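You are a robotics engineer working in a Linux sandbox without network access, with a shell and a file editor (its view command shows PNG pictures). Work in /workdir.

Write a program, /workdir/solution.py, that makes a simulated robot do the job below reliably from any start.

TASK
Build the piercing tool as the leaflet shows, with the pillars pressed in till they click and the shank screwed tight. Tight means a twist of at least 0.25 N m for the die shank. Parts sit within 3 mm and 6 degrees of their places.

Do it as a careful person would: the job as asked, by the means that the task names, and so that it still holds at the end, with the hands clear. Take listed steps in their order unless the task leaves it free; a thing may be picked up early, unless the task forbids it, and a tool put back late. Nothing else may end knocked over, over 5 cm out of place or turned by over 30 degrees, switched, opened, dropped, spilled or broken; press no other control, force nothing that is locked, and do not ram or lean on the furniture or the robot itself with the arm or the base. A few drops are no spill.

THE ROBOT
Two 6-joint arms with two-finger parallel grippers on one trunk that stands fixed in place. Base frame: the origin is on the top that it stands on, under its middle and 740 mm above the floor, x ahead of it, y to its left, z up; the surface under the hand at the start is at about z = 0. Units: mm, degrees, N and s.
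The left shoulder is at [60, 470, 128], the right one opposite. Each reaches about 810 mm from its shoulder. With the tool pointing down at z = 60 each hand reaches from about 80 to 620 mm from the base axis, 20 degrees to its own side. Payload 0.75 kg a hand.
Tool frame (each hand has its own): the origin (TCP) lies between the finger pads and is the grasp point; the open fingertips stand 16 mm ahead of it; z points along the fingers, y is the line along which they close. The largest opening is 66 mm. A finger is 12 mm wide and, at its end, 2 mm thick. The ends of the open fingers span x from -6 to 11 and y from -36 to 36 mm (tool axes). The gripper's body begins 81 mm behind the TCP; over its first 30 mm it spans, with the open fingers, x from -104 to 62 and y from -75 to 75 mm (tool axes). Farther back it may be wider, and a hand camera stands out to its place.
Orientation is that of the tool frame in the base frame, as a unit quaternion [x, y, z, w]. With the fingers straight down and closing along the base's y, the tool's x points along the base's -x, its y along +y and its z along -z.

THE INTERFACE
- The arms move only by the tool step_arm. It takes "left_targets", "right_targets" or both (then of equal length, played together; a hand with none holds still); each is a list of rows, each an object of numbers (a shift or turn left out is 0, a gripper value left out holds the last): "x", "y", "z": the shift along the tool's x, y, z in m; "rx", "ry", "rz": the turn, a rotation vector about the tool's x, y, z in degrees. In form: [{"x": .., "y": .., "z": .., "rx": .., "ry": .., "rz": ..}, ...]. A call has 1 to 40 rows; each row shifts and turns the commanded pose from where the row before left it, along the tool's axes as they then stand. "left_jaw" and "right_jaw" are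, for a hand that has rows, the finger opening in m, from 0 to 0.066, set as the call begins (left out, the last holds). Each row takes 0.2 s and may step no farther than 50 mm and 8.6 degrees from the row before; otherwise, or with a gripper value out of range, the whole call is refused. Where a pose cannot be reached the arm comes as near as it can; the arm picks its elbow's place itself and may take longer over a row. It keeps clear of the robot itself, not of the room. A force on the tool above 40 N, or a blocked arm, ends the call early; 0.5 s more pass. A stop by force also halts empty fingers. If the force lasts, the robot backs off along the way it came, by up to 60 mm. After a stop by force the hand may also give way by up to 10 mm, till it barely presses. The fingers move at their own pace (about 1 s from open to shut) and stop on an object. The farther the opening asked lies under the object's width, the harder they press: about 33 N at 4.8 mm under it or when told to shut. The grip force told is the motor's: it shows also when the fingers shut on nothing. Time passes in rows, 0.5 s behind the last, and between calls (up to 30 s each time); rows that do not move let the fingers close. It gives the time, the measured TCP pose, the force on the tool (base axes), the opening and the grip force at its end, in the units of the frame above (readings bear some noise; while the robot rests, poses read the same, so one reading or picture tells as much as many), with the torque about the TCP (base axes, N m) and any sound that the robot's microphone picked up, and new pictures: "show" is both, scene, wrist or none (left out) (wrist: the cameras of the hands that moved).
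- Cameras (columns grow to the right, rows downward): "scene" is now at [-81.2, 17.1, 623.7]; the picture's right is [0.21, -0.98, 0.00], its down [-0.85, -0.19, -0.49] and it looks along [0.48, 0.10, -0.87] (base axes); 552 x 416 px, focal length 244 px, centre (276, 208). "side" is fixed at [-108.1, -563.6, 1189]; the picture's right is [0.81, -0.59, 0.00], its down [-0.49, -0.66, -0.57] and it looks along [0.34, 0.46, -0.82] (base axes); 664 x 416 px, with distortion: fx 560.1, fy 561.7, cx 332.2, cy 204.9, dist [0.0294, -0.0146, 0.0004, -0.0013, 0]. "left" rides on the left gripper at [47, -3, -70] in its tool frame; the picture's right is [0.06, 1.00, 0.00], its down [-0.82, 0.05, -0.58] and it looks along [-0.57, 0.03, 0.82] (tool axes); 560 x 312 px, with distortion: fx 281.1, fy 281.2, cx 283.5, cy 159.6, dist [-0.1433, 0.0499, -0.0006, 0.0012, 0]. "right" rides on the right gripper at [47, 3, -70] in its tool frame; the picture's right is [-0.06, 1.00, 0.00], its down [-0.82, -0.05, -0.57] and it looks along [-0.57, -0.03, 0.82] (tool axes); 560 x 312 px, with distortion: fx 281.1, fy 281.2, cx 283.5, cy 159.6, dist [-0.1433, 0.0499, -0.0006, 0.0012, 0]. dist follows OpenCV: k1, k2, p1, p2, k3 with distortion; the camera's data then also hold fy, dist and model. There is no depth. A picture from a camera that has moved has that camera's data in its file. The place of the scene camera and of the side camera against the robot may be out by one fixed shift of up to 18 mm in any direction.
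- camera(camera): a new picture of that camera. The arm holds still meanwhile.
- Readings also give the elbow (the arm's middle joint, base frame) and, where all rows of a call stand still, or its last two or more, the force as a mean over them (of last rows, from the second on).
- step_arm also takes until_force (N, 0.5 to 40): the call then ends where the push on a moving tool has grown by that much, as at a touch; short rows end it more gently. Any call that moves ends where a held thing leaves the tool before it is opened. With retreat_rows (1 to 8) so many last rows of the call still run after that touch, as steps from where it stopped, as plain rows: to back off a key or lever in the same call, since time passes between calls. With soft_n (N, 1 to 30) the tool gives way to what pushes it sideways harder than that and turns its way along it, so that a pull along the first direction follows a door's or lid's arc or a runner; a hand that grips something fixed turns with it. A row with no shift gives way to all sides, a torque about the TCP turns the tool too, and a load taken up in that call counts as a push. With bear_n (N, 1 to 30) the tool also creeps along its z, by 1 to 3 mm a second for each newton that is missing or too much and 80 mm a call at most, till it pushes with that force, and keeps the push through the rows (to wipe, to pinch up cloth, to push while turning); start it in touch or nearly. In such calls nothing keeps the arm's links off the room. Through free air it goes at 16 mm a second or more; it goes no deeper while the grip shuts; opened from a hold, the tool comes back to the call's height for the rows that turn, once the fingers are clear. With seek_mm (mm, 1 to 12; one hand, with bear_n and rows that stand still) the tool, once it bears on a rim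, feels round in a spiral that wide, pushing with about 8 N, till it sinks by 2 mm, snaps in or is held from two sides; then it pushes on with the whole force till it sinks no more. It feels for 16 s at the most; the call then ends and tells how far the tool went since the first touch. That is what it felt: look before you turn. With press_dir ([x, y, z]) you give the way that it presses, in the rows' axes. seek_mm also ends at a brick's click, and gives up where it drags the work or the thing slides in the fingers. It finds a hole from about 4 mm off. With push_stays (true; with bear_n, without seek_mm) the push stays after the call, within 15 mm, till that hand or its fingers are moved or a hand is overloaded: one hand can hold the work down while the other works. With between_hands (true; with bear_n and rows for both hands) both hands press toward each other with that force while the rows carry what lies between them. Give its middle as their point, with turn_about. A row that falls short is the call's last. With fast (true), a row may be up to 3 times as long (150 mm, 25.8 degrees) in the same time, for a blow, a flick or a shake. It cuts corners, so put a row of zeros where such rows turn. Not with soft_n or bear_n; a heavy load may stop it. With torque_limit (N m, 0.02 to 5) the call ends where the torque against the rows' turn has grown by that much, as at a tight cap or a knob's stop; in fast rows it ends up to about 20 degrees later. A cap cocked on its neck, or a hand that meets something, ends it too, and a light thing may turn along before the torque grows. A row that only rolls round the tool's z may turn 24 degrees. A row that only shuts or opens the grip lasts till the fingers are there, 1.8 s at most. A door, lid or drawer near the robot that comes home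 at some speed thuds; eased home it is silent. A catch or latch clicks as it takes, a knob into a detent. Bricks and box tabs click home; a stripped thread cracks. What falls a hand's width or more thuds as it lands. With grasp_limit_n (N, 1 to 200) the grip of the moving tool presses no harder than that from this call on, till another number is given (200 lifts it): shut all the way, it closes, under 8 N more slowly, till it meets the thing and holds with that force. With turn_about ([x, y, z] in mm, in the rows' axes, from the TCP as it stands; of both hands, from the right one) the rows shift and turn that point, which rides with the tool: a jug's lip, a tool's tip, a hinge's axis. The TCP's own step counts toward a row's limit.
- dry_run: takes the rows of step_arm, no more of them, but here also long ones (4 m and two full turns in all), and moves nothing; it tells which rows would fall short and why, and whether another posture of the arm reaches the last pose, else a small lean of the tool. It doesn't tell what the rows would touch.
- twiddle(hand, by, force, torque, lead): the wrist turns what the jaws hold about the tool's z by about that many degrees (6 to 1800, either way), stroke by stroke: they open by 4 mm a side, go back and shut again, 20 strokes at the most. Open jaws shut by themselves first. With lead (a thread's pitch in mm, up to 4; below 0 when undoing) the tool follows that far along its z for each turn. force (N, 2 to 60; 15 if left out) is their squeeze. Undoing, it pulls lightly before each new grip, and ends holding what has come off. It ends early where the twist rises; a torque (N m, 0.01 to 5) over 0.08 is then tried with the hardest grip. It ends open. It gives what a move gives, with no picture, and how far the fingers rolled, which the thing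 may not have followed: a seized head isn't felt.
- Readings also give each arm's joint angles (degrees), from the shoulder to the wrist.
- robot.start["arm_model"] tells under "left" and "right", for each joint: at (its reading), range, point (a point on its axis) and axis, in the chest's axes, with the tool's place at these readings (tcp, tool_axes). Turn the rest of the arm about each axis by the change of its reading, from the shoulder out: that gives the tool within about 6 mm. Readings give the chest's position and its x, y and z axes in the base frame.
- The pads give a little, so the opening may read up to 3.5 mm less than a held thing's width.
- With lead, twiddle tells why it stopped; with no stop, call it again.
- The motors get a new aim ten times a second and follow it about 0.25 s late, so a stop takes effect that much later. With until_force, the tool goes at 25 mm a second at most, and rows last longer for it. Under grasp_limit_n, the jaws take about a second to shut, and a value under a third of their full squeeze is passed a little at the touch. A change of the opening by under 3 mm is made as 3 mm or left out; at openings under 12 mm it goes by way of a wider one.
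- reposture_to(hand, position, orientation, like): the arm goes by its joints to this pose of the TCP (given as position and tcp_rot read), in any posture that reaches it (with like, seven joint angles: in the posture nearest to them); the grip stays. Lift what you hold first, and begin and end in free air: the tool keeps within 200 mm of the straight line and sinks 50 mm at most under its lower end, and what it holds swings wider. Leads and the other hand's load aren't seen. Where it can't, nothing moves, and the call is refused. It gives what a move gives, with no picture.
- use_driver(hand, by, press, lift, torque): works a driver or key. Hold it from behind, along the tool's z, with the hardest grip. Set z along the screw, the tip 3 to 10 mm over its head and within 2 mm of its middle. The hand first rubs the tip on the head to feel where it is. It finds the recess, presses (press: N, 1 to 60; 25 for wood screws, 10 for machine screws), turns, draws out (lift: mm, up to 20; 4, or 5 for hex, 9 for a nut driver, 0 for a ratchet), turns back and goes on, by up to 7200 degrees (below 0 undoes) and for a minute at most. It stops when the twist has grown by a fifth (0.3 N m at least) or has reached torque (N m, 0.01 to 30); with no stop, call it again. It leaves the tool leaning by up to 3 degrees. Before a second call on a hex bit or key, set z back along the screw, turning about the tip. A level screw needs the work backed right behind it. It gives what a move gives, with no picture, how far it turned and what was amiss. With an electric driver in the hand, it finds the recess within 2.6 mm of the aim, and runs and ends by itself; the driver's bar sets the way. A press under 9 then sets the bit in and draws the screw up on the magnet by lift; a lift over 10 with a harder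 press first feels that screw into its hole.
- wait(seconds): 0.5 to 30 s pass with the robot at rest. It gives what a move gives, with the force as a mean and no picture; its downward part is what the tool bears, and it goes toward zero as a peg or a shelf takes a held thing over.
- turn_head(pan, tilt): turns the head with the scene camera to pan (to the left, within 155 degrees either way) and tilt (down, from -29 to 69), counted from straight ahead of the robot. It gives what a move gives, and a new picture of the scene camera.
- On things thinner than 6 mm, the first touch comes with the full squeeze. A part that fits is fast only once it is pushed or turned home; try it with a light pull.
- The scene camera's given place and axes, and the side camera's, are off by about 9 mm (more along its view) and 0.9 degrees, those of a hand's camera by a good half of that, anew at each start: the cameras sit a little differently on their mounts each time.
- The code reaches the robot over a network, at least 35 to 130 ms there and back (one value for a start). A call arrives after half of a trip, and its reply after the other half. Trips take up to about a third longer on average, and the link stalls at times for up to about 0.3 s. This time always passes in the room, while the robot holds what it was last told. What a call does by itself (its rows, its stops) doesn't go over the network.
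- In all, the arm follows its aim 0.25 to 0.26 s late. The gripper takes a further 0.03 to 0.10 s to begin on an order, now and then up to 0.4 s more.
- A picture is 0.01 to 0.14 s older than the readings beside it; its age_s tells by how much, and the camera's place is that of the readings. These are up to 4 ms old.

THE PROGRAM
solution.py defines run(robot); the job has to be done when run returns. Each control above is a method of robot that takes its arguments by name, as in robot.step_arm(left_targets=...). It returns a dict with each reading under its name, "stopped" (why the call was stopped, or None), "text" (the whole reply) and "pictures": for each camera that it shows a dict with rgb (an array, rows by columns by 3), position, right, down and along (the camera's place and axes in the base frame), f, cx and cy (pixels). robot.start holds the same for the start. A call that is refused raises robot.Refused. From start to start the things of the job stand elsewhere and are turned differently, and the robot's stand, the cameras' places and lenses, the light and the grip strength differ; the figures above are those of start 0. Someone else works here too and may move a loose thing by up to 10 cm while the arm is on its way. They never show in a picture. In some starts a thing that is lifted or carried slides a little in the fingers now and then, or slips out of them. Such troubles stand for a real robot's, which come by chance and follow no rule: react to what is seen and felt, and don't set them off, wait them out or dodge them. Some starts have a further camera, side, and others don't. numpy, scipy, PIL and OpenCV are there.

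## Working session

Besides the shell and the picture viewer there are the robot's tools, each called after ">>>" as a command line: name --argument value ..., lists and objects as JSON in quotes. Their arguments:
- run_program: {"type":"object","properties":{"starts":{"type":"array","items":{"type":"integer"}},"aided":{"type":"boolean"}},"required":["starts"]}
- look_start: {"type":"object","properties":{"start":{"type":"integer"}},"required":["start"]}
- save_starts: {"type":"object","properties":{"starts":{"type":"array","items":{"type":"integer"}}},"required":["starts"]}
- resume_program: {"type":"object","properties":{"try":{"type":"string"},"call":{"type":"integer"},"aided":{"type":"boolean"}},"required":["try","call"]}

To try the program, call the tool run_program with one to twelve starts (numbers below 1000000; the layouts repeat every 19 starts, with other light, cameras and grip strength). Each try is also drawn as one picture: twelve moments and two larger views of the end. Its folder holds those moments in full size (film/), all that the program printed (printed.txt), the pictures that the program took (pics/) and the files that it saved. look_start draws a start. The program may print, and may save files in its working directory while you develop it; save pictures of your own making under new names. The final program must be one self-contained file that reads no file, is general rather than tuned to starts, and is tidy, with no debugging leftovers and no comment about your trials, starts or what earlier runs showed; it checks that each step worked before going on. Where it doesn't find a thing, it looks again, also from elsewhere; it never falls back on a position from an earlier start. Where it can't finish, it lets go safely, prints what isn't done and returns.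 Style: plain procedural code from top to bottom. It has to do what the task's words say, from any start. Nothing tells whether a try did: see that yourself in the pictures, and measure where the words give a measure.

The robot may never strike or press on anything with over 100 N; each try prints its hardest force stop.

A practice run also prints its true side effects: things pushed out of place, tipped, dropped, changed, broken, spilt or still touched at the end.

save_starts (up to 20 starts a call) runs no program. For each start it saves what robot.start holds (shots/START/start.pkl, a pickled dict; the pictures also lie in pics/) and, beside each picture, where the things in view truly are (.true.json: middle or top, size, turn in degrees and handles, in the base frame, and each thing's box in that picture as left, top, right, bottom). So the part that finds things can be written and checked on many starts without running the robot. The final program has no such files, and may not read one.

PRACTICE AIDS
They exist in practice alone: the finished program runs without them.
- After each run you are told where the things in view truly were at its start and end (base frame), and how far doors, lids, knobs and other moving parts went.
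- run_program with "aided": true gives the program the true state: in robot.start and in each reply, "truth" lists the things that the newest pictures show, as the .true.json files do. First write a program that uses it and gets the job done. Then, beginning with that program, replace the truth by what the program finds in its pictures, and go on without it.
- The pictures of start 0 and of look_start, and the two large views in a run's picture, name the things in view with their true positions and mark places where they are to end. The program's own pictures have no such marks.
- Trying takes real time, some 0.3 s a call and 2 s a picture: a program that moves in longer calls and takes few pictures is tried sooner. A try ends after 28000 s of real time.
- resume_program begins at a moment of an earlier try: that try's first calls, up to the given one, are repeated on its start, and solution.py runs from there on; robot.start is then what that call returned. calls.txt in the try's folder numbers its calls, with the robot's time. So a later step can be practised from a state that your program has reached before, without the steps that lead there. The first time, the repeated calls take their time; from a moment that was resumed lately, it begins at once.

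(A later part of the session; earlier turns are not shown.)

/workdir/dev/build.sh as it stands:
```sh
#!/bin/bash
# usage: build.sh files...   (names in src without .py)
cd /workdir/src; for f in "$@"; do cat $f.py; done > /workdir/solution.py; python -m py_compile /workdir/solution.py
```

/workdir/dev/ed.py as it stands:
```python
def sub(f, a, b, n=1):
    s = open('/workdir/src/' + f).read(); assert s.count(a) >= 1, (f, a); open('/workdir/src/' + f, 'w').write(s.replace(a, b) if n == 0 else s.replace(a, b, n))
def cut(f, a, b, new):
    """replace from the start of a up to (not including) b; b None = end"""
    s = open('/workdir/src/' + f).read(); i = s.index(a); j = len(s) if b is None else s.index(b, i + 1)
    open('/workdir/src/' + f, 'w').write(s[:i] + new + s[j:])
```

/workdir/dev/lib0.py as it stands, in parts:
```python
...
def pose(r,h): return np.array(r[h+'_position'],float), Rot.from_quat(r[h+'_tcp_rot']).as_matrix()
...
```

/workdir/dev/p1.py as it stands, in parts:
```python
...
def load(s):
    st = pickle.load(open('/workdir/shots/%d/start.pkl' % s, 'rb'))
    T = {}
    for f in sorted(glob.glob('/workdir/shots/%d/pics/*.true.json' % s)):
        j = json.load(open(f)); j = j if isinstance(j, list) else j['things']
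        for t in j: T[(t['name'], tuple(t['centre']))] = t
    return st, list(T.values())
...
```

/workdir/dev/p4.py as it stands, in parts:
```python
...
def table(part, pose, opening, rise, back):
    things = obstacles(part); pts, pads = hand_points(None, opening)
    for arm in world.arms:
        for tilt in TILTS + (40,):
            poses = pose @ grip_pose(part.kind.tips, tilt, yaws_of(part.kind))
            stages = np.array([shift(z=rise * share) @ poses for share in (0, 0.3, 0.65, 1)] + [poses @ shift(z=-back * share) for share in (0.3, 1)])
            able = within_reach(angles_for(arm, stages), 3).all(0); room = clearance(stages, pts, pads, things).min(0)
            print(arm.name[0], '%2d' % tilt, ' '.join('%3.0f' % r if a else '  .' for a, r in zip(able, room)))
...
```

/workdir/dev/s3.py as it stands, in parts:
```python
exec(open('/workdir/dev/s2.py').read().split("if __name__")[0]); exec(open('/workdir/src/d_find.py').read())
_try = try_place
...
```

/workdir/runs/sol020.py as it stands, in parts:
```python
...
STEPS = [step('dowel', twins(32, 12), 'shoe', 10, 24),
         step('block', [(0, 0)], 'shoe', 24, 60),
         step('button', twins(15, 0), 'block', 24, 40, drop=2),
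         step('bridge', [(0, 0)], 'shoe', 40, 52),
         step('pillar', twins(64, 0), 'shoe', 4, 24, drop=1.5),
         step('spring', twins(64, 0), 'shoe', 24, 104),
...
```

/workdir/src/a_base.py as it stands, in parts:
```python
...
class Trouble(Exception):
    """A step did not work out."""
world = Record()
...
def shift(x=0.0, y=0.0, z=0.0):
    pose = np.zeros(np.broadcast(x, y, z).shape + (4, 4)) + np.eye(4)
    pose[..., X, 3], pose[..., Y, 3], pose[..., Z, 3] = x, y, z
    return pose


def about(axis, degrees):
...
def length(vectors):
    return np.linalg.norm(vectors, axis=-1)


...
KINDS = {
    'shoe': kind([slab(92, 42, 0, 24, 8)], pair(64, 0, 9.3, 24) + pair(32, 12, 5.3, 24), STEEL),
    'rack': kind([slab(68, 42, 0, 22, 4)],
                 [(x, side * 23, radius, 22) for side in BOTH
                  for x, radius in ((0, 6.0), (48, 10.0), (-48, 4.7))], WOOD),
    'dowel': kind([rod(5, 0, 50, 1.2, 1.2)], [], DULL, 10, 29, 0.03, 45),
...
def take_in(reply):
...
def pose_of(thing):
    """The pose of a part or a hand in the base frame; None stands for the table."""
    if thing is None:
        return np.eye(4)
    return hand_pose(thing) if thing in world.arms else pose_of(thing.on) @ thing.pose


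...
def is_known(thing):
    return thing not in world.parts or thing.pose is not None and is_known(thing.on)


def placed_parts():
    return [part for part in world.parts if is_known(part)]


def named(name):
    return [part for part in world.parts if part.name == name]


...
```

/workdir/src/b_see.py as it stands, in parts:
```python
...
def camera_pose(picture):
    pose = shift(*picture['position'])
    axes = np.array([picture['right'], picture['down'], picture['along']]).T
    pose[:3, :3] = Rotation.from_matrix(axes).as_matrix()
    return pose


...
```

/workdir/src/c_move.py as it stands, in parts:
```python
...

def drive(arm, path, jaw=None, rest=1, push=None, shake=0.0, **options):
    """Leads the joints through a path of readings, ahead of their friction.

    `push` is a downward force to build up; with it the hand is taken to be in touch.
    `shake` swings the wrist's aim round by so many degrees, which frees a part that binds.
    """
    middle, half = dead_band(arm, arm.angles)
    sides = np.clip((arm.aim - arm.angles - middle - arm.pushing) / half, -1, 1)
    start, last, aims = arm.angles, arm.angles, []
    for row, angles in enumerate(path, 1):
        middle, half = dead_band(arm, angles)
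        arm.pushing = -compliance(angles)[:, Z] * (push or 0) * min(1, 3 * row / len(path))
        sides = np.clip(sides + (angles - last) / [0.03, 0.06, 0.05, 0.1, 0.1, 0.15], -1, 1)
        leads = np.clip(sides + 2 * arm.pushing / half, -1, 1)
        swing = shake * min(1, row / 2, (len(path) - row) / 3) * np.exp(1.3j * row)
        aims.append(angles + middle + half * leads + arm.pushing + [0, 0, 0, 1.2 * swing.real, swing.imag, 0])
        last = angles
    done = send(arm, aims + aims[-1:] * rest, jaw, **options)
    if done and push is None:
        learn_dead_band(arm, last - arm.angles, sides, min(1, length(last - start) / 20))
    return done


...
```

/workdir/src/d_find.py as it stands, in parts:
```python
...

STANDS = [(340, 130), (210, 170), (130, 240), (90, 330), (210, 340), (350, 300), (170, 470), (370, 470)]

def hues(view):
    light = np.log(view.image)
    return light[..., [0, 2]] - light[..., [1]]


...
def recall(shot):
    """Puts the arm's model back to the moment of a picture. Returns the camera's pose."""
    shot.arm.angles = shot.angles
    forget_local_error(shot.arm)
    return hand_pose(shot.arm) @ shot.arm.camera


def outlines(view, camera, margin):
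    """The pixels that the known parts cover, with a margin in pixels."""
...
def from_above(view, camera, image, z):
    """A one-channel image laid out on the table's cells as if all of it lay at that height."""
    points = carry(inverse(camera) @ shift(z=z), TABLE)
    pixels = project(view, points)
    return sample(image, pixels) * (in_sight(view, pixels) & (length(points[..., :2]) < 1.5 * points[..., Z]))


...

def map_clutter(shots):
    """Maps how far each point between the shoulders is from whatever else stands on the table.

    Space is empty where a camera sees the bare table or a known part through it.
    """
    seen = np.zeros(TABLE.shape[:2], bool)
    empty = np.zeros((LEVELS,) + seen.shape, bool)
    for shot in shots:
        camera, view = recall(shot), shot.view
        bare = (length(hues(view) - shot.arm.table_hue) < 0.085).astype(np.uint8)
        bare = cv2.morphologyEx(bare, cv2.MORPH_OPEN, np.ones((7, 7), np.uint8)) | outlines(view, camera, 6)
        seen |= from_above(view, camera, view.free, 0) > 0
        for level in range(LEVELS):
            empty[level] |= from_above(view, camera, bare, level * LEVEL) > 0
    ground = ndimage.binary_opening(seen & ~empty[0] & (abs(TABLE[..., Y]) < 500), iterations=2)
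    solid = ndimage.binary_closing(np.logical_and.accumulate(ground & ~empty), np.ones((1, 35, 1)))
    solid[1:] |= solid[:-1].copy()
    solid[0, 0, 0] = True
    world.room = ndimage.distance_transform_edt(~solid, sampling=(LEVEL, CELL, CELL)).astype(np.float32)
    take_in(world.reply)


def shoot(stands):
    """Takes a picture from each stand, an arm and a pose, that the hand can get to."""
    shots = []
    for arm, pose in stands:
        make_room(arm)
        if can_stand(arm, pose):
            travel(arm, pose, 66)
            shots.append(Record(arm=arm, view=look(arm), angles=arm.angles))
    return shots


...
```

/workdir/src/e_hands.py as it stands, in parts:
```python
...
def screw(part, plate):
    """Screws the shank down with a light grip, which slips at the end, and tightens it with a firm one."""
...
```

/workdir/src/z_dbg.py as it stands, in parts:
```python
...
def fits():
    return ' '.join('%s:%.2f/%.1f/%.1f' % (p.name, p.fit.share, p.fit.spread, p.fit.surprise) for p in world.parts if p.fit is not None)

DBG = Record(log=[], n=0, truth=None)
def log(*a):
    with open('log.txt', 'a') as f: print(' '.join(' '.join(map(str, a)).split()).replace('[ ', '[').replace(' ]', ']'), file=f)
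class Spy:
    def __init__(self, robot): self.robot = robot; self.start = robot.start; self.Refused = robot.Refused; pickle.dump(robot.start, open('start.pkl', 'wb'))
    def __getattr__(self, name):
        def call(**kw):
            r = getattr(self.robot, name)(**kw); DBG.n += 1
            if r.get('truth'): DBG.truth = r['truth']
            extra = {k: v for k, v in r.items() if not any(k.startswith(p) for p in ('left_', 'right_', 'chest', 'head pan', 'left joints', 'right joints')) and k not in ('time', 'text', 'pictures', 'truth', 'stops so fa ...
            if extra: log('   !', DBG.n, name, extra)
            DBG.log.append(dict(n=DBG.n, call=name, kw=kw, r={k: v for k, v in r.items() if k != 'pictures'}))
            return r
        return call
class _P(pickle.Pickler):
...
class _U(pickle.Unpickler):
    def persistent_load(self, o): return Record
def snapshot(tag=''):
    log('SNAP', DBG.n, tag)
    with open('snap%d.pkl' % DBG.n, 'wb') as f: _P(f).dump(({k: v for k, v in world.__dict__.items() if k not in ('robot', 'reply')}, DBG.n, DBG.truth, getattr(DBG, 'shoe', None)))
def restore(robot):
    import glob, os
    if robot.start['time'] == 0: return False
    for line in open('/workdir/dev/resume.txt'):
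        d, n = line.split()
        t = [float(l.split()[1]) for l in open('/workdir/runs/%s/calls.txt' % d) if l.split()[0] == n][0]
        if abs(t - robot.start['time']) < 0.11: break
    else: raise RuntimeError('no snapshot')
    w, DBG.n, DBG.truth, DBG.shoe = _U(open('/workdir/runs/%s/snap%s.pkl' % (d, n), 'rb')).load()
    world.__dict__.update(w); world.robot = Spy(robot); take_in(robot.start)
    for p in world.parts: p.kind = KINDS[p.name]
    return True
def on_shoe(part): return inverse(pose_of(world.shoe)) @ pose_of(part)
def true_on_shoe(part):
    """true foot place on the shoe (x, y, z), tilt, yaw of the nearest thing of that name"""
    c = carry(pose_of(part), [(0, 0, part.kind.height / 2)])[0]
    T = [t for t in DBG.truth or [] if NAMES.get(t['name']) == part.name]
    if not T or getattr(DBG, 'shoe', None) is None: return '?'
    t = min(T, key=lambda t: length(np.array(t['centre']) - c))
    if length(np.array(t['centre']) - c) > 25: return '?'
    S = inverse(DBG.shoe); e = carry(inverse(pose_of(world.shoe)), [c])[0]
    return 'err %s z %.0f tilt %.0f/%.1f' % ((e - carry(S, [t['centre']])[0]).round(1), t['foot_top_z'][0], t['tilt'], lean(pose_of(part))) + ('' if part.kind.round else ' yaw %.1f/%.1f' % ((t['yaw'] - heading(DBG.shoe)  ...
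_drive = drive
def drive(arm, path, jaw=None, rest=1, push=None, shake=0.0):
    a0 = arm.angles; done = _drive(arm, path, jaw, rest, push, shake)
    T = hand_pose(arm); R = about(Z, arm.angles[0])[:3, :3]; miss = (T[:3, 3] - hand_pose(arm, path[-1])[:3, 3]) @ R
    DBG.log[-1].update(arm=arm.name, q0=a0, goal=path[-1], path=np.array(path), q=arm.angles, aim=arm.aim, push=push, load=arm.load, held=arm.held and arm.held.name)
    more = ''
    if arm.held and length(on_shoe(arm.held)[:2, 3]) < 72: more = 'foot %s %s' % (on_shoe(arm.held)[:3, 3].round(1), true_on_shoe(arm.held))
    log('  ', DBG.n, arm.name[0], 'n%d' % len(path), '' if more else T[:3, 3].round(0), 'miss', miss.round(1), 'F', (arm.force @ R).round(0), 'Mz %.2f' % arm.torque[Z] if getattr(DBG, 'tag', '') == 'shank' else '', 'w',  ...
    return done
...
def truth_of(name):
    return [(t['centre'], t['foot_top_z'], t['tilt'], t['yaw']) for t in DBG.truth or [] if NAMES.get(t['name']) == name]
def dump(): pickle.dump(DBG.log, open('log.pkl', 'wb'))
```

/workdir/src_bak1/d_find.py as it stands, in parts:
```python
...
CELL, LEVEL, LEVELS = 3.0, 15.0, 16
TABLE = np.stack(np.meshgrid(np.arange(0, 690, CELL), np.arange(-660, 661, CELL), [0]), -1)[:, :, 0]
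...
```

View /workdir/v/a.png

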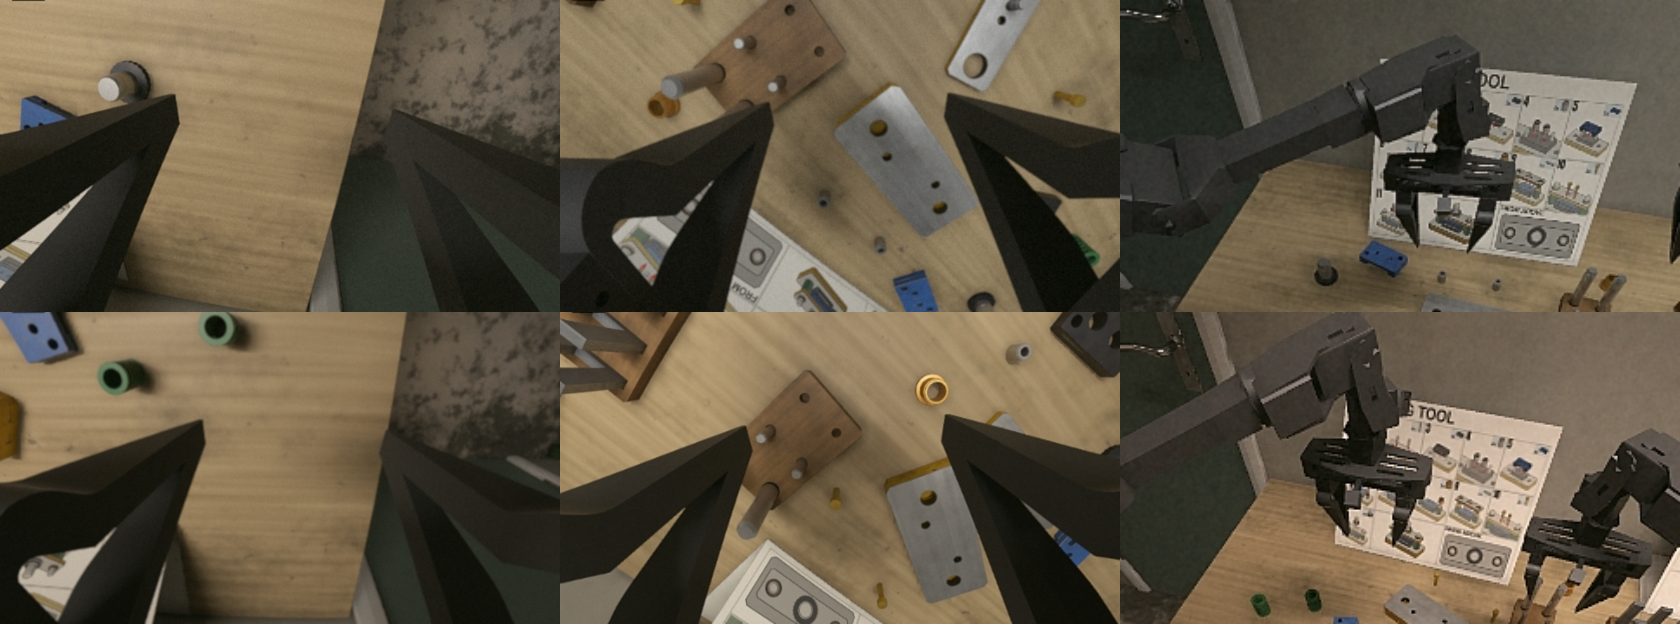

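```bash
cd /workdir; cat > /tmp/x.py <<'EOF'
exec(open('/workdir/dev/p4.py').read().split("if __name__")[0])
for s, pts in (('100', [(249, 235), (459, 266), (517, 84), (261, 60)]), ('105', [(215, 233), (417, 274), (442, 116)])):
    st = pickle.load(open('/workdir/runs/021_start%s/start.pkl' % s, 'rb')); pic = st['pictures']['scene']; C = camera_pose(pic)
    u = np.array(pts) / 1.734 + [120, 0]
    rays = np.c_[(u - [pic['cx'], pic['cy']]) / pic['f'], np.ones(len(u))] @ C[:3, :3].T; o = C[:3, 3]
    B = [o - r * o[2] / r[2] for r in rays[:2]]; e = (B[1] - B[0]) / length(B[1] - B[0]); print(s, B, length(B[1] - B[0]))
    for r, b in zip(rays[2:], B[::-1]):
        t = o + r * ((b - o) @ e) / (r @ e); print('  top', t, 'lean', np.degrees(np.arctan2(length((t - b)[:2]), t[2])))
EOF
python /tmp/x.py; python -c "
import cv2
a=cv2.imread('/workdir/shots/0/pics/000_side.png'); import glob
fs=sorted(glob.glob('/workdir/shots/*/pics/000_side.png')); print(fs)
import numpy as np
cv2.imwrite('/workdir/v/a.png', np.hstack([cv2.imread(f) for f in fs[:2]]))"
```

```text
100 [array([577.83, 235.48,   0.  ]), array([ 596.87, -204.4 ,    0.  ])] 440.300582987181
  top [ 766.32 -197.07  263.08] lean 32.810848908823694
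  top [721.94 241.72 271.14] lean 28.01287864742008
105 [array([540.22, 332.64,   0.  ]), array([ 539.64, -145.47,    0.  ])] 478.1109090845615
  top [1057.68 -146.11   68.65] lean 82.45098000443457
['/workdir/shots/0/pics/000_side.png', '/workdir/shots/1/pics/000_side.png', '/workdir/shots/10/pics/000_side.png', '/workdir/shots/11/pics/000_side.png', '/workdir/shots/12/pics/000_side.png', '/workdir/shots/13/pics/000_side.png', '/workdir/shots/14/pics/000_side.png', '/workdir/shots/15/pics/000_side.png', '/workdir/shots/16/pics/000_side.png', '/workdir/shots/17/pics/000_side.png', '/workdir/shots/18/pics/000_side.png', '/workdir/shots/2/pics/000_side.png', '/workdir/shots/3/pics/000_side.png', '/workdir/shots/4/pics/000_side.png', '/workdir/shots/5/pics/000_side.png', '/workdir/shots/6/pics/000_side.png', '/workdir/shots/7/pics/000_side.png', '/workdir/shots/8/pics/000_side.png', '/workdir/shots/9/pics/000_side.png']
```

View /workdir/v/a.png

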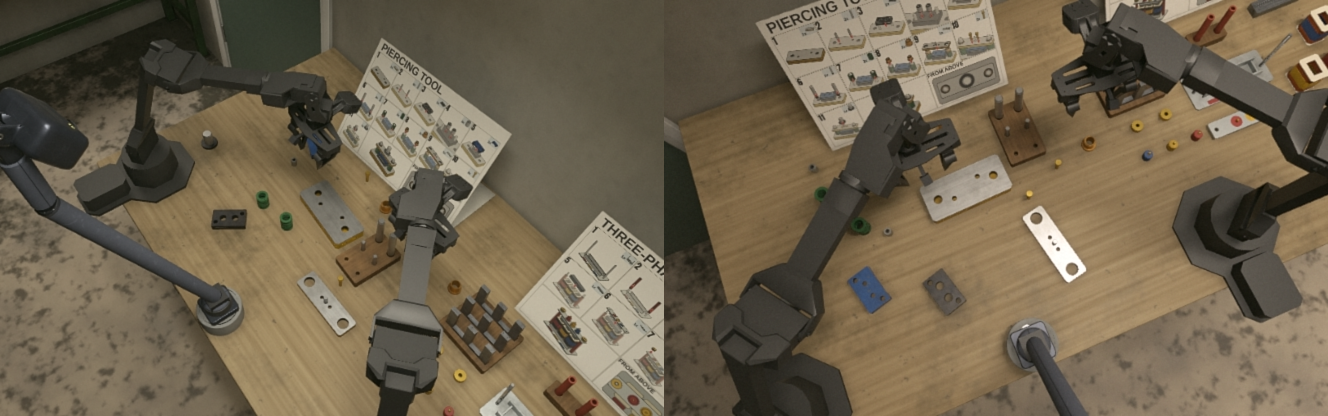

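```bash
cd /workdir; cat > /tmp/x.py <<'EOF'
exec(open('/workdir/dev/p4.py').read().split("if __name__")[0])
st = pickle.load(open('/workdir/shots/0/start.pkl', 'rb'))
def ray(name, u):
    pic = st['pictures'][name]; C = camera_pose(pic); r = np.r_[(np.array(u) - [pic['cx'], pic['cy']]) / pic['f'], 1] @ C[:3, :3].T; return C[:3, 3], r / length(r)
def tri(*rs):
    A = sum(np.eye(3) - np.outer(r, r) for o, r in rs); b = sum((np.eye(3) - np.outer(r, r)) @ o for o, r in rs); return np.linalg.solve(A, b)
def ground(o, r): return o - r * o[2] / r[2]
TR = tri(ray('side', (511, 134)), ray('scene', (387, 37))); BR = ground(*ray('scene', (370, 141))); BL = ground(*ray('scene', (238, 127)))
print(TR, BR, BL, ground(*ray('side', (335, 137))), np.degrees(np.arctan2(length((TR - BR)[:2]), TR[2])))
EOF
python /tmp/x.py
```

```text
[ 699.37 -126.18  265.16] [ 585.48 -170.02    0.  ] [554.2  294.14   0.  ] [519.33 280.15   0.  ] 24.713384806985264
```

```bash
cd /workdir; python - <<'EOF'
exec(open('/workdir/dev/ed.py').read())
sub('d_find.py', """    solid[1:] |= solid[:-1].copy()
""", """    solid[1:] |= solid[:-1].copy()
    leaflets = ndimage.binary_opening(solid[-1] & (TABLE[..., X] > 300), np.ones((30, 1)))
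    depth = np.cumsum(np.logical_or.accumulate(leaflets, 1), 1) * CELL
    solid = np.where(depth > 0, depth > LEAFLET_SLOPE * LEVEL * np.arange(LEVELS)[:, None, None], solid)
""")
sub('d_find.py', """    Space is empty where a camera sees the bare table or a known part through it.
""", """    Space is empty where a camera sees the bare table or a known part through it.
    What is tall and wide is a leaflet, which leans back.
""")
sub('d_find.py', "STANDS = [", "LEAFLET_SLOPE = 0.35\nSTANDS = [")
EOF
export OMP_NUM_THREADS=1 OPENBLAS_NUM_THREADS=1; ( (python dev/s3.py 95 96 97 98 99 100 >/dev/null; python dev/p2.py 95 100 ) > /tmp/a.txt 2>&1 &  (python dev/s3.py 101 102 103 104 105 106 >/dev/null; python dev/p2.py 102 103 104 105) > /tmp/b.txt 2>&1; wait); cat /tmp/a.txt /tmp/b.txt;  python -c "
import cv2, numpy as np
ims=[cv2.imread('/tmp/map%d.png'%s) for s in range(95,107)]
ims=[cv2.copyMakeBorder(i,2,2,2,2,0) for i in ims]
cv2.imwrite('v/a.png',np.vstack([np.hstack(ims[i:i+3]) for i in range(0,12,3)]))"
```

```text
95 dowR8 dowL16 bloL0 butL0 butR0> butL0 briL32(7)> briL0 pilR0 pilL24 sprL0 sprL0 busL16 busR0 plaR24(5) punL8 punL0 shaL0(5) left 0 240.0 43s
100 dowR0 dowR8 bloL0 butL0 butR8 briL32(5)> briR0 pilR0 pilR16 sprL0 sprL0> sprR0 busR0 busR24 plaR8 punL8 punR8 shaL8 right 0 240.0 25s
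102 dowR16 dowR24 bloL0 butL24(5) butR8> butL0 briL0 pilR16 pilR8> pilL0 sprL0 sprL16 busR8 busL16 plaL0 punL16 **punch shaL0(4) left 0 240.0 56s
103 dowR16 dowL24 bloL0 butL0 butL0 briL0 pilR8 pilR8> pilL0 sprL0 sprL0 busL0 busR16 plaL0 punL16 punR24 shaL0 left 0 240.0 29s
104 dowR8 dowR16 bloL32(6)> bloR8 butR8 butR8 briL16 pilR16 pilR16 sprL8 sprL0> sprR24(8) busR0 busL24 plaR16 punL16 punR16 shaL16(5) right 8 105.0 24s
105 dowR8 dowR24 bloL0 butL0 butL0 briL0 pilR0 pilR0> pilL0 sprL0 sprL8 busL8 busR8 plaL0 punR16 punL16(4) shaL0 left 0 240.0 32s
```

View /workdir/v/a.png

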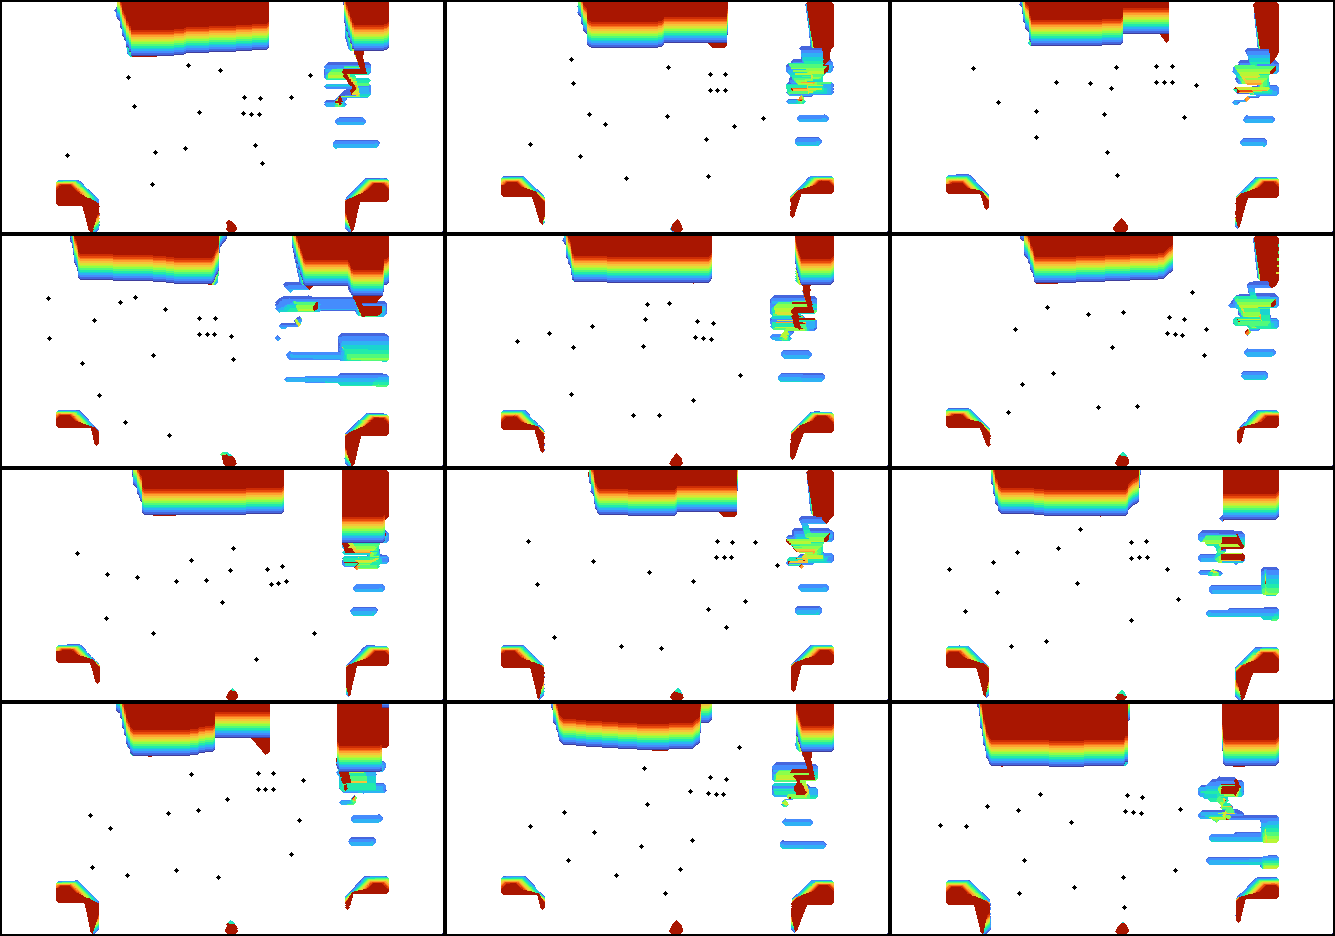

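```bash
cd /workdir; python - <<'EOF'
exec(open('/workdir/dev/ed.py').read())
cut('d_find.py', 'def map_clutter', 'def shoot', '''def map_clutter(shots):
    """Maps how far each point between the shoulders is from whatever else stands on the table.

    Space is empty where a camera sees the bare table through it. What is tall and wide is
    a leaflet, which leans back; the rest is taken to be no higher than a hand is wide.
    """
    seen = np.zeros(TABLE.shape[:2], bool)
    empty = np.zeros((LEVELS,) + seen.shape, bool)
    heights = LEVEL * np.arange(LEVELS)[:, None, None]
    for shot in shots:
        camera, view = recall(shot), shot.view
        bare = (length(hues(view) - shot.arm.table_hue) < 0.085).astype(np.uint8)
        bare = cv2.morphologyEx(bare, cv2.MORPH_OPEN, np.ones((7, 7), np.uint8))
        seen |= from_above(view, camera, 1 - outlines(view, camera, 10), 0) > 0
        for level in range(LEVELS):
            empty[level] |= from_above(view, camera, bare, level * LEVEL) > 0
    ground = ndimage.binary_opening(seen & ~empty[0] & (abs(TABLE[..., Y]) < 500), iterations=2)
    solid = np.logical_and.accumulate(ground & ~empty)
    leaflets = ndimage.binary_opening(solid[-1] & (TABLE[..., X] > 300), np.ones((15, 8)))
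    leaflets = ndimage.binary_closing(np.logical_or.accumulate(leaflets, 1), np.ones((35, 1)))
    solid[1:] |= solid[:-1].copy()
    solid = solid & (heights <= 90) & ~leaflets | (CELL * np.cumsum(leaflets, 1) > LEAFLET_SLOPE * heights)
    solid[0, 0, 0] = True
    world.room = ndimage.distance_transform_edt(~solid, sampling=(LEVEL, CELL, CELL)).astype(np.float32)
    take_in(world.reply)


''')
EOF
export OMP_NUM_THREADS=1 OPENBLAS_NUM_THREADS=1; ( (python dev/s3.py 95 96 97 98 99 100 >/dev/null; python dev/p2.py 95 100 ) > /tmp/a.txt 2>&1 &  (python dev/s3.py 101 102 103 104 105 106 >/dev/null; python dev/p2.py 102 103 ) > /tmp/b.txt 2>&1; wait); cat /tmp/a.txt /tmp/b.txt;  python -c "
import cv2, numpy as np
ims=[cv2.imread('/tmp/map%d.png'%s) for s in range(95,107)]
ims=[cv2.copyMakeBorder(i,2,2,2,2,0) for i in ims]
cv2.imwrite('v/a.png',np.vstack([np.hstack(ims[i:i+3]) for i in range(0,12,3)]))"
```

```text
95 dowR8 dowL16 bloL0 butL0 butR0> butL0 briL8 pilR0 pilL24 sprL0 sprL0 busR8 busL16 plaR24(5) punL8 punL0 shaL0(5) left 0 240.0 41s
100 dowR0 dowR8 bloL0 butL0 butR8 briL0 pilR0 pilR16 sprL0 sprL0> sprR0 busR0 busR24 plaR8 punR8 punL8 shaL8 right 0 240.0 24s
102 dowR16 dowR24 bloL0 butL24(5) butR8> butL0 briL0 pilR8 pilR0> pilL0 sprL0 sprL16 busR8 busL16 plaL0 punL16 punR16 shaL0(4) left 0 240.0 49s
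103 dowR16 dowL24 bloL0 butL0 butL0 briL0 pilR8 pilR8> pilL0 sprL0 sprL0 busL0 busR16 plaL0 punL8 punR24 shaL0 left 0 240.0 28s
```

View /workdir/v/a.png

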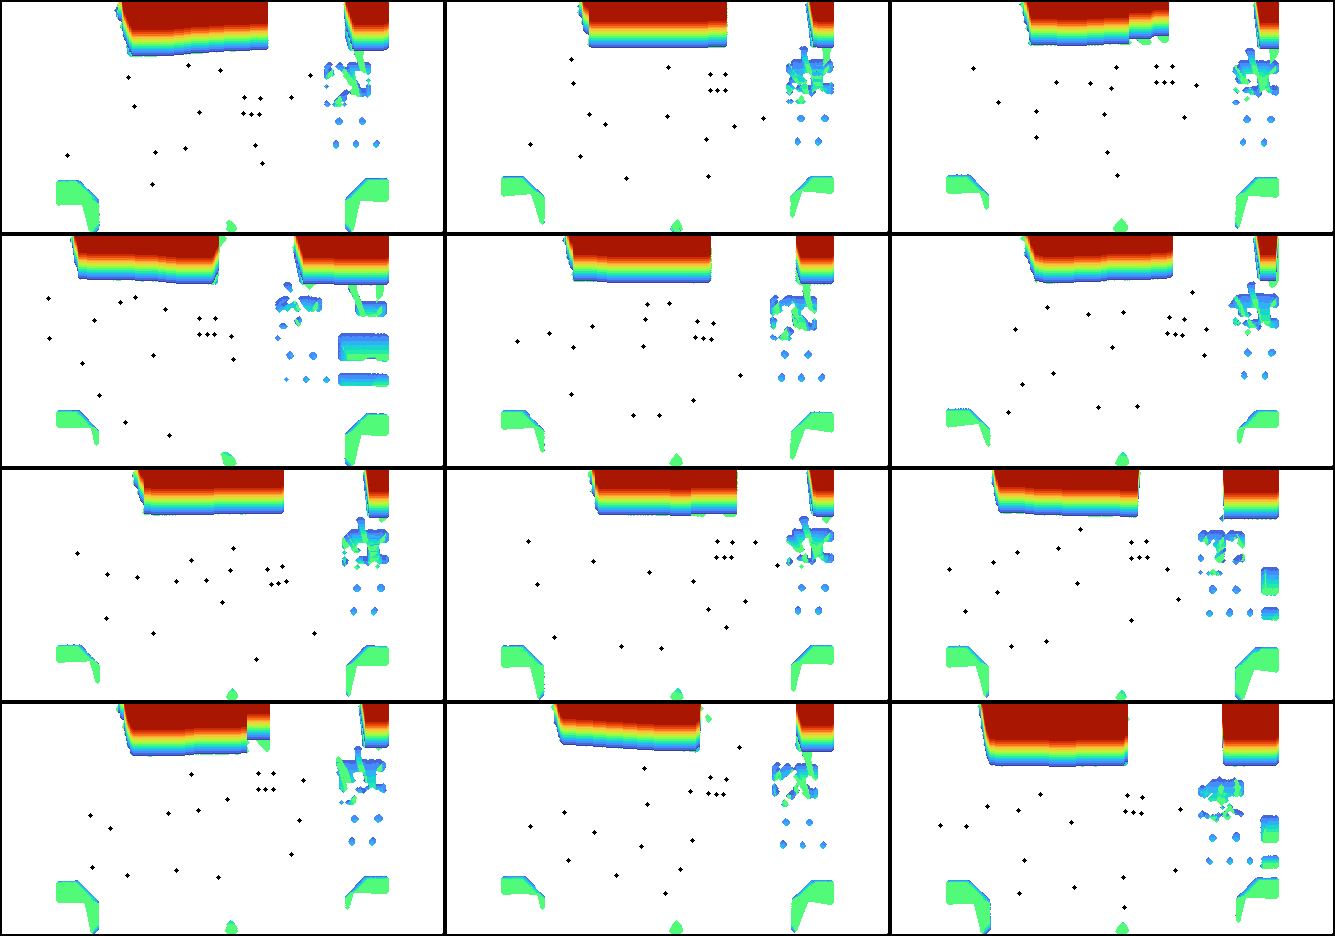

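```bash
cd /workdir; df -h /workdir | tail -1; du -sh runs; python - <<'EOF'
exec(open('/workdir/dev/ed.py').read())
cut('z_dbg.py', 'def snapshot', 'def on_shoe', '''def snapshot(tag=''):
    log('SNAP', DBG.n, tag); DBG.tag = tag
    if getattr(DBG, 'room', None) is not world.room: DBG.room = world.room; np.savez_compressed('room.npz', room=world.room.astype(np.float16))
    with open('snap%d.pkl' % DBG.n, 'wb') as f: _P(f).dump(({k: v for k, v in world.__dict__.items() if k not in ('robot', 'reply', 'room', 'failures')}, DBG.n, DBG.truth, getattr(DBG, 'shoe', None), tag))
def load_snap(d, n):
    w, DBG.n, DBG.truth, DBG.shoe, DBG.tag = _U(open('/workdir/runs/%s/snap%s.pkl' % (d, n), 'rb')).load()
    world.__dict__.update(w)
    if DBG.n > 10: world.room = np.load('/workdir/runs/%s/room.npz' % d)['room'].astype(np.float32)
    for p in world.parts: p.kind = KINDS[p.name]
def restore(robot):
    if robot.start['time'] == 0: return False
    for line in open('/workdir/dev/resume.txt'):
        d, n = line.split()
        t = [float(l.split()[1]) for l in open('/workdir/runs/%s/calls.txt' % d) if l.split()[0] == n][0]
        if abs(t - robot.start['time']) < 0.11: break
    else: raise RuntimeError('no snapshot')
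    load_snap(d, n); world.robot = robot; world.failures = (Trouble, robot.Refused); take_in(robot.start)
    return True
''')
sub('z_dbg.py', "if r.get('truth'): DBG.truth = r['truth']", "see_truth(r)")
sub('z_dbg.py', "class Spy:", '''def see_truth(r):
    if r.get('truth'): DBG.truth = r['truth']
    for t in r.get('truth') or []:
        if t['name'] == 'die shoe':
            T = shift(*t['centre'][:2]) @ about(Z, t['yaw'])
            if getattr(DBG, 'shoe', None) is not None and length(T[:2, 3] - DBG.shoe[:2, 3]) > 1.5: log('SHOE MOVED', T[:2, 3] - DBG.shoe[:2, 3])
            DBG.shoe = T
class Spy:''')
sub('z_dbg.py', "self.Refused = robot.Refused; ", "self.Refused = robot.Refused; see_truth(robot.start); ")
sub('z_dbg.py', "def drive(arm, path, jaw=None, rest=1, push=None, shake=0.0):", "def drive(arm, path, jaw=None, rest=1, push=None, shake=0.0, **options):")
sub('z_dbg.py', "_drive(arm, path, jaw, rest, push, shake)", "_drive(arm, path, jaw, rest, push, shake, **options)")
sub('z_dbg.py', "if arm.held and length(on_shoe", "if arm.held and is_known(world.shoe) and length(on_shoe")
sub('z_dbg.py', "if not T or getattr(DBG, 'shoe', None) is None: return '?'", "if not T or getattr(DBG, 'shoe', None) is None or not is_known(world.shoe): return '?'")
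sub('z_dbg.py', "if getattr(DBG, 'tag', '') == 'shank'", "if getattr(DBG, 'tag', '') == 'screw'")
sub('z_dbg.py', "for p in world.parts if p.fit is not None)", "for p in placed_parts() if p.fit is not None)")
sub('z_dbg.py', "if getattr(DBG, 'room', None) is not world.room:", "if world.room is not None and getattr(DBG, 'room', None) is not world.room:")
EOF
cat > src/t1.py <<'EOF'
_run, _set_up, _get_ready, _find, _forget = run, set_up, get_ready, find, forget
def find(part, shots):
    tried = _find(part, shots); log('FIND', part.name, len(shots), len(tried), None if part.pose is None else part.pose[:2, 3].round(0)); return tried
def forget(part):
    log('FORGET', part.name, pose_of(part)[:3, 3].round(0), truth_of(part.name)); _forget(part)
def set_up(robot):
    if not restore(robot): _set_up(robot)
def get_ready():
    if world.robot.start['time'] == 0: _get_ready()
    elif DBG.tag == 'screw':
        screw(named('shank')[0], named('plate')[0]); named('shank')[0].place = (0, 0)
def run(robot):
    try: _run(Spy(robot)); log('END', world.reply['time'])
    finally: dump()
EOF
cat > src/t4.py <<'EOF'
STEPS[:] = STEPS[-1:]
def free_hand(arm, task): raise Trouble('stop')
EOF
dev/build.sh a_base b_see c_move d_plan d_find e_hands f_job z_dbg t1 t4
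```

```text
/dev/vda        252G  3.0G   79G   4% /
1.2G	runs
```

>>> run_program --starts '[96,103]' --aided true

```text
start 96: the program ran to its end; ended at 434 s after 147 calls; force stops 0; side effects: none; picture: runs/022_start96/film.png
truly, at the start (base frame, mm): die shoe middle [346.0, 1.0, 12.0], turned -88.0 degrees; die block middle [161.0, 123.0, 8.0], turned -164.0 degrees; stripper bridge middle [225.0, 262.0, 9.0], turned -165.0 degrees; punch plate middle [166.0, -123.0, 17.0], turned 11.0 degrees; dowel pin middle [423.0, -127.0, 31.0], turned -90.0 degrees; die button middle [517.0, 290.0, 11.0], turned -136.0 degrees; die spring middle [353.0, 234.0, 20.0], turned 152.0 degrees; pillar bush middle [492.0, -2.0, 12.0], turned 127.0 degrees; piercing punch middle [278.0, -115.0, 19.0], turned 3.0 degrees; dowel pin middle [423.0, -173.0, 31.0], turned -90.0 degrees; die button middle [322.0, 187.0, 11.0], turned -76.0 degrees; die spring middle [444.0, 284.0, 20.0], turned -63.0 degrees; pillar bush middle [339.0, -286.0, 12.0], turned 162.0 degrees; piercing punch middle [317.0, -199.0, 19.0], turned -150.0 degrees; die shank middle [263.0, 413.0, 21.0], turned -102.0 degrees; guide pillar middle [471.0, -127.0, 56.0], turned -90.0 degrees
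truly, at the end (base frame, mm): die shoe middle [346.0, 1.0, 12.0], turned -88.0 degrees; die block middle [161.0, 123.0, 8.0], turned -164.0 degrees; stripper bridge middle [225.0, 262.0, 9.0], turned -165.0 degrees; punch plate middle [198.0, -69.0, 17.0], turned -84.0 degrees; dowel pin middle [423.0, -127.0, 31.0], turned -90.0 degrees; die button middle [517.0, 290.0, 11.0], turned -136.0 degrees; die spring middle [353.0, 234.0, 20.0], turned 152.0 degrees; pillar bush middle [492.0, -2.0, 12.0], turned 127.0 degrees; piercing punch middle [278.0, -115.0, 19.0], turned 3.0 degrees; dowel pin middle [423.0, -173.0, 31.0], turned -90.0 degrees; die button middle [322.0, 187.0, 11.0], turned -76.0 degrees; die spring middle [444.0, 284.0, 20.0], turned -63.0 degrees; pillar bush middle [339.0, -286.0, 12.0], turned 162.0 degrees; piercing punch middle [317.0, -199.0, 19.0], turned -150.0 degrees; die shank middle [198.0, -69.0, 41.0], turned -135.0 degrees; guide pillar middle [471.0, -127.0, 56.0], turned -90.0 degrees
Stopped because stop. Not fitted: shank.

start 103: the program ran to its end; ended at 671 s after 216 calls; force stops 0; side effects: none; picture: runs/022_start103/film.png
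truly, at the start (base frame, mm): die shoe middle [349.0, 107.0, 12.0], turned -83.0 degrees; die block middle [323.0, 345.0, 8.0], turned -8.0 degrees; stripper bridge middle [159.0, 305.0, 9.0], turned -133.0 degrees; punch plate middle [239.0, -55.0, 17.0], turned 11.0 degrees; dowel pin middle [425.0, -57.0, 31.0], turned -88.0 degrees; die button middle [391.0, 491.0, 11.0], turned -150.0 degrees; die spring middle [413.0, 357.0, 20.0], turned -76.0 degrees; pillar bush middle [453.0, 162.0, 12.0], turned -79.0 degrees; piercing punch middle [512.0, 96.0, 19.0], turned -99.0 degrees; dowel pin middle [427.0, -103.0, 31.0], turned -88.0 degrees; die button middle [176.0, 199.0, 11.0], turned 122.0 degrees; die spring middle [264.0, 443.0, 20.0], turned -115.0 degrees; pillar bush middle [302.0, -196.0, 12.0], turned -123.0 degrees; piercing punch middle [391.0, -164.0, 19.0], turned -47.0 degrees; die shank middle [443.0, 285.0, 21.0], turned -91.0 degrees; guide pillar middle [473.0, -55.0, 56.0], turned -88.0 degrees
truly, at the end (base frame, mm): die shoe middle [360.0, 119.0, 12.0], turned -77.0 degrees; die block middle [323.0, 345.0, 8.0], turned -8.0 degrees; stripper bridge middle [159.0, 305.0, 9.0], turned -133.0 degrees; punch plate middle [245.0, 5.0, 17.0], turned -146.0 degrees; dowel pin middle [425.0, -57.0, 31.0], turned -88.0 degrees; die button middle [391.0, 491.0, 11.0], turned -150.0 degrees; die spring middle [413.0, 357.0, 20.0], turned -76.0 degrees; pillar bush middle [453.0, 162.0, 12.0], turned -79.0 degrees; piercing punch middle [512.0, 96.0, 19.0], turned -99.0 degrees; dowel pin middle [427.0, -103.0, 31.0], turned -88.0 degrees; die button middle [176.0, 199.0, 11.0], turned 122.0 degrees; die spring middle [264.0, 443.0, 20.0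], turned -115.0 degrees; pillar bush middle [302.0, -196.0, 12.0], turned -123.0 degrees; piercing punch middle [391.0, -164.0, 19.0], turned -47.0 degrees; die shank middle [245.0, 5.0, 41.0], turned 72.0 degrees; guide pillar middle [473.0, -55.0, 56.0], turned -88.0 degrees
Stopped because stop. Not fitted: shank.
```

```bash
cd /workdir; grep -n "====\|FIND\|TROUBLE\|FORGET" runs/022_start96/log.txt | cut -c1-150 | tail -8;  sed -n '/====.*shank/,$p' runs/022_start96/log.txt | grep -v LOOK | tail -n +12 | cut -c1-260 | head -90
```

```text
46:FIND bush 16 5 [497. -1.]
47:FIND button 16 1 [521. 292.]
48:FIND button 16 8 [326. 188.]
49:FIND punch 16 1 [322. -199.]
50:FIND punch 16 1 [282. -114.]
51:==== shank left 16 4.7 t 78.5
136:FORGET shank [170. -122. 18.] [([198.0, -69.0, 41.0], [20.0, 62.0], 0, -135.0)]
137:TROUBLE the shank is not where it was
54 l n40 [168. -121. 67.] miss [-2.6 -0.9 -0.] F [1. 0. -1.] w 45.3
56 l n3 [170. -123. 59.] miss [-0.4 0.9 -2.] F [-2. -0. -1.] w 45.3
58 l n3 [170. -124. 59.] miss [0.7 0.2 2.] F [0. -0. -1.] w 45.3
59 l n2 [168. -121. 55.] miss [-2. -0.8 -2.4] F [5. -0. -3.] w 45.3
60 l n3 [168. -122. 55.] miss [-1.7 -0.7 -2.2] F [-6. -1. -2.] w 45.3
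61 l n3 [170. -125. 53.] miss [1.6 0.5 0.7] F [1. -1. -0.] w 45.3 push 0.0
62 l n2 [169. -123. 51.] miss [-0.4 -0.2 0.] F [5. 1. -3.] w 45.3 push 1.0
63 l n2 [169. -122. 46.] miss [-0.9 -0.1 -2.5] F [-4. 0. 1.] w 45.3 push 1.0
64 l n2 [169. -122. 46.] miss [-0.9 -0.1 2.5] F [1. 0. 0.] w 45.3 push 1.0
65 l n2 [169. -122. 46.] miss [-0.9 -0.1 1.5] F [4. -0. 1.] w 45.3 push 2.5
66 l n2 [169. -122. 46.] miss [-0.9 -0.1 1.5] F [4. 1. 0.] w 45.3 push 2.5
68 l n2 [170. -123. 46.] miss [-0.7 -0. 1.5] F [3. 1. 8.] w 45.3 push 4.0
70 l n8 [166. -107. 93.] miss [-1.3 -0.1 -1.] F [0. -0. -2.] w 54.3
71 l n13 [123. -90. 92.] miss [-1.3 -0.3 -1.2] F [-6. 0. -1.] w 66.0
73 l n29 [201. -77. 96.] miss [0. -0.5 2.2] F [2. -0. 1.] w 66.0
SNAP 74 screw
75 l n26 [320. 429. 262.] miss [0.5 -0.6 2.3] F [2. -0. 1.] Mz -0.08 w 66.0
77 r n38 [165. -125. 125.] miss [-1.8 0.7 -3.6] F [-2. -0. 0.] Mz -0.01 w 66.0
79 r n4 [169. -123. 98.] miss [0.6 -2.5 0.4] F [1. 0. 1.] Mz 0.05 w 59.1
81 r n10 [166. -123. 51.] miss [0.2 0.6 1.6] F [0. -1. 1.] Mz 0.04 w 59.1
83 r n5 [167. -123. 45.] miss [-0.2 0.1 2.] F [-1. -1. 0.] Mz -0.05 w 59.1
84 r n2 [167. -123. 43.] miss [0.1 0.1 -0.1] F [-0. 0. 1.] Mz -0.04 w 59.1
87 r n43 [171. -123. 41.] miss [1.1 2.2 -1.5] F [4. 1. -0.] Mz 0.07 w 44.4 push 2.0
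stroke 0 240.0 Mz 0.07 h 24.7 25.6 [([166.0, -123.0, 46.0], [25.0, 67.0], 0, 86.0)] [([166.0, -123.0, 17.0], [0.0, 34.0], 0, 10.0)]
91 r n43 [166. -123. 44.] miss [-0. 0.3 0.1] F [2. 1. -1.] Mz -0.07 w 54.3
92 r n2 [166. -123. 42.] miss [-0.2 0.4 -0.2] F [0. 0. 1.] Mz 0.02 w 54.3
95 r n43 [173. -124. 40.] miss [0.8 -0.7 -1.8] F [5. -1. 0.] Mz 0.08 w 44.4 push 2.0
stroke 0 240.0 Mz 0.08 h 23.8 24.6 [([166.0, -123.0, 45.0], [24.0, 66.0], 0, -154.0)] [([166.0, -123.0, 17.0], [0.0, 34.0], 0, 10.0)]
99 r n43 [166. -122. 43.] miss [0.6 1. 0.4] F [2. -0. -0.] Mz -0.06 w 54.3
100 r n2 [166. -123. 42.] miss [0.4 0.4 0.6] F [3. -0. 0.] Mz -0.02 w 54.3
103 r n43 [173. -124. 40.] miss [1.2 0. -1.1] F [4. -0. 2.] Mz 0.07 w 44.4 push 2.0
stroke 0 240.0 Mz 0.07 h 22.5 23.4 [([166.0, -122.0, 44.0], [23.0, 65.0], 0, -34.0)] [([166.0, -122.0, 17.0], [0.0, 34.0], 0, 10.0)]
107 r n43 [166. -123. 41.] miss [0.4 0.4 -0.7] F [3. -0. -1.] Mz -0.06 w 54.3
108 r n2 [167. -123. 41.] miss [0.4 -0.3 0.2] F [3. 0. -0.] Mz -0.01 w 54.3
111 r n43 [172. -123. 38.] miss [2. 0.6 -1.6] F [5. 1. 2.] Mz 0.02 w 44.4 push 2.0
stroke 0 240.0 Mz 0.02 h 21.0 22.1 [([166.0, -122.0, 43.0], [22.0, 64.0], 0, 86.0)] [([166.0, -122.0, 17.0], [0.0, 34.0], 0, 10.0)]
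115 r n43 [165. -122. 40.] miss [0.1 1.6 -0.4] F [2. 0. 0.] Mz -0.03 w 54.3
116 r n2 [167. -123. 39.] miss [0.2 -0.1 -0.3] F [1. 1. -0.] Mz -0.02 w 54.3
119 r n43 [172. -123. 37.] miss [1.4 0.6 -1.5] F [3. -1. 1.] Mz 0.07 w 44.4 push 2.0
stroke 0 240.0 Mz 0.07 h 20.3 21.2 [([166.0, -122.0, 42.0], [21.0, 63.0], 0, -154.0)] [([166.0, -122.0, 17.0], [0.0, 34.0], 0, 10.0)]
123 r n43 [165. -121. 40.] miss [1.4 2.4 0.4] F [3. 1. -0.] Mz -0.04 w 54.3
124 r n3 [165. -120. 39.] miss [2.1 2.5 0.8] F [2. -0. -0.] Mz 0.02 w 54.3
125 r n3 [166. -123. 38.] miss [0.1 0.8 -0.1] F [2. -0. -1.] Mz -0.07 w 54.3
128 r n43 [172. -125. 36.] miss [0.4 0.2 -1.5] F [4. -0. 0.] Mz 0.16 w 44.4 push 2.0
stroke 0 240.0 Mz 0.16 h 19.3 20.1 [([165.0, -122.0, 41.0], [20.0, 62.0], 0, -33.0)] [([165.0, -122.0, 17.0], [0.0, 34.0], 0, 8.0)]
132 r n43 [166. -124. 38.] miss [-1. 0.9 -0.] F [3. -0. -0.] Mz -0.02 w 54.3
133 r n2 [167. -121. 37.] miss [2.1 0.6 0.1] F [-0. 1. 0.] Mz -0.07 w 54.3
134 r n2 [167. -121. 36.] miss [1.6 0.3 -0.6] F [3. -0. 0.] Mz -0.06 w 54.3
135 r n2 [167. -122. 37.] miss [0.7 0.1 -0.1] F [3. 1. -1.] Mz -0.01 w 54.3
! 137 step_arm {'stopped': 'stopped in row 40 (right hand): the held thing left the tool; the commanded pose is now the measured one'}
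138 r n43 [166. -122. 35.] miss [0.9 6.8 -1.5] F [-4. 1. 3.] Mz -0.13 w 0.0 push 2.0
stroke 0 240.0 Mz -0.13 h 18.2 18.2 [([190.0, -118.0, 41.0], [20.0, 62.0], 0, -135.0)] [([190.0, -118.0, 17.0], [0.0, 34.0], 0, -85.0)]
142 r n43 [168. -124. 36.] miss [-0.7 -1.4 -0.2] F [3. -0. -0.] Mz -0.03 w 54.0
143 r n2 [168. -122. 35.] miss [0.8 -1.1 -0.2] F [-3. -0. 1.] Mz 0.03 w 54.0
144 r n2 [168. -122. 35.] miss [0.7 -0.7 -0.2] F [2. -1. -1.] Mz 0.03 w 54.0
FORGET shank [170. -122. 18.] [([198.0, -69.0, 41.0], [20.0, 62.0], 0, -135.0)]
TROUBLE the shank is not where it was
147 r n43 [320. -430. 262.] miss [-0.5 -0.3 1.6] F [1. 0. -1.] Mz 0.02 w 0.0
END 434.1
```

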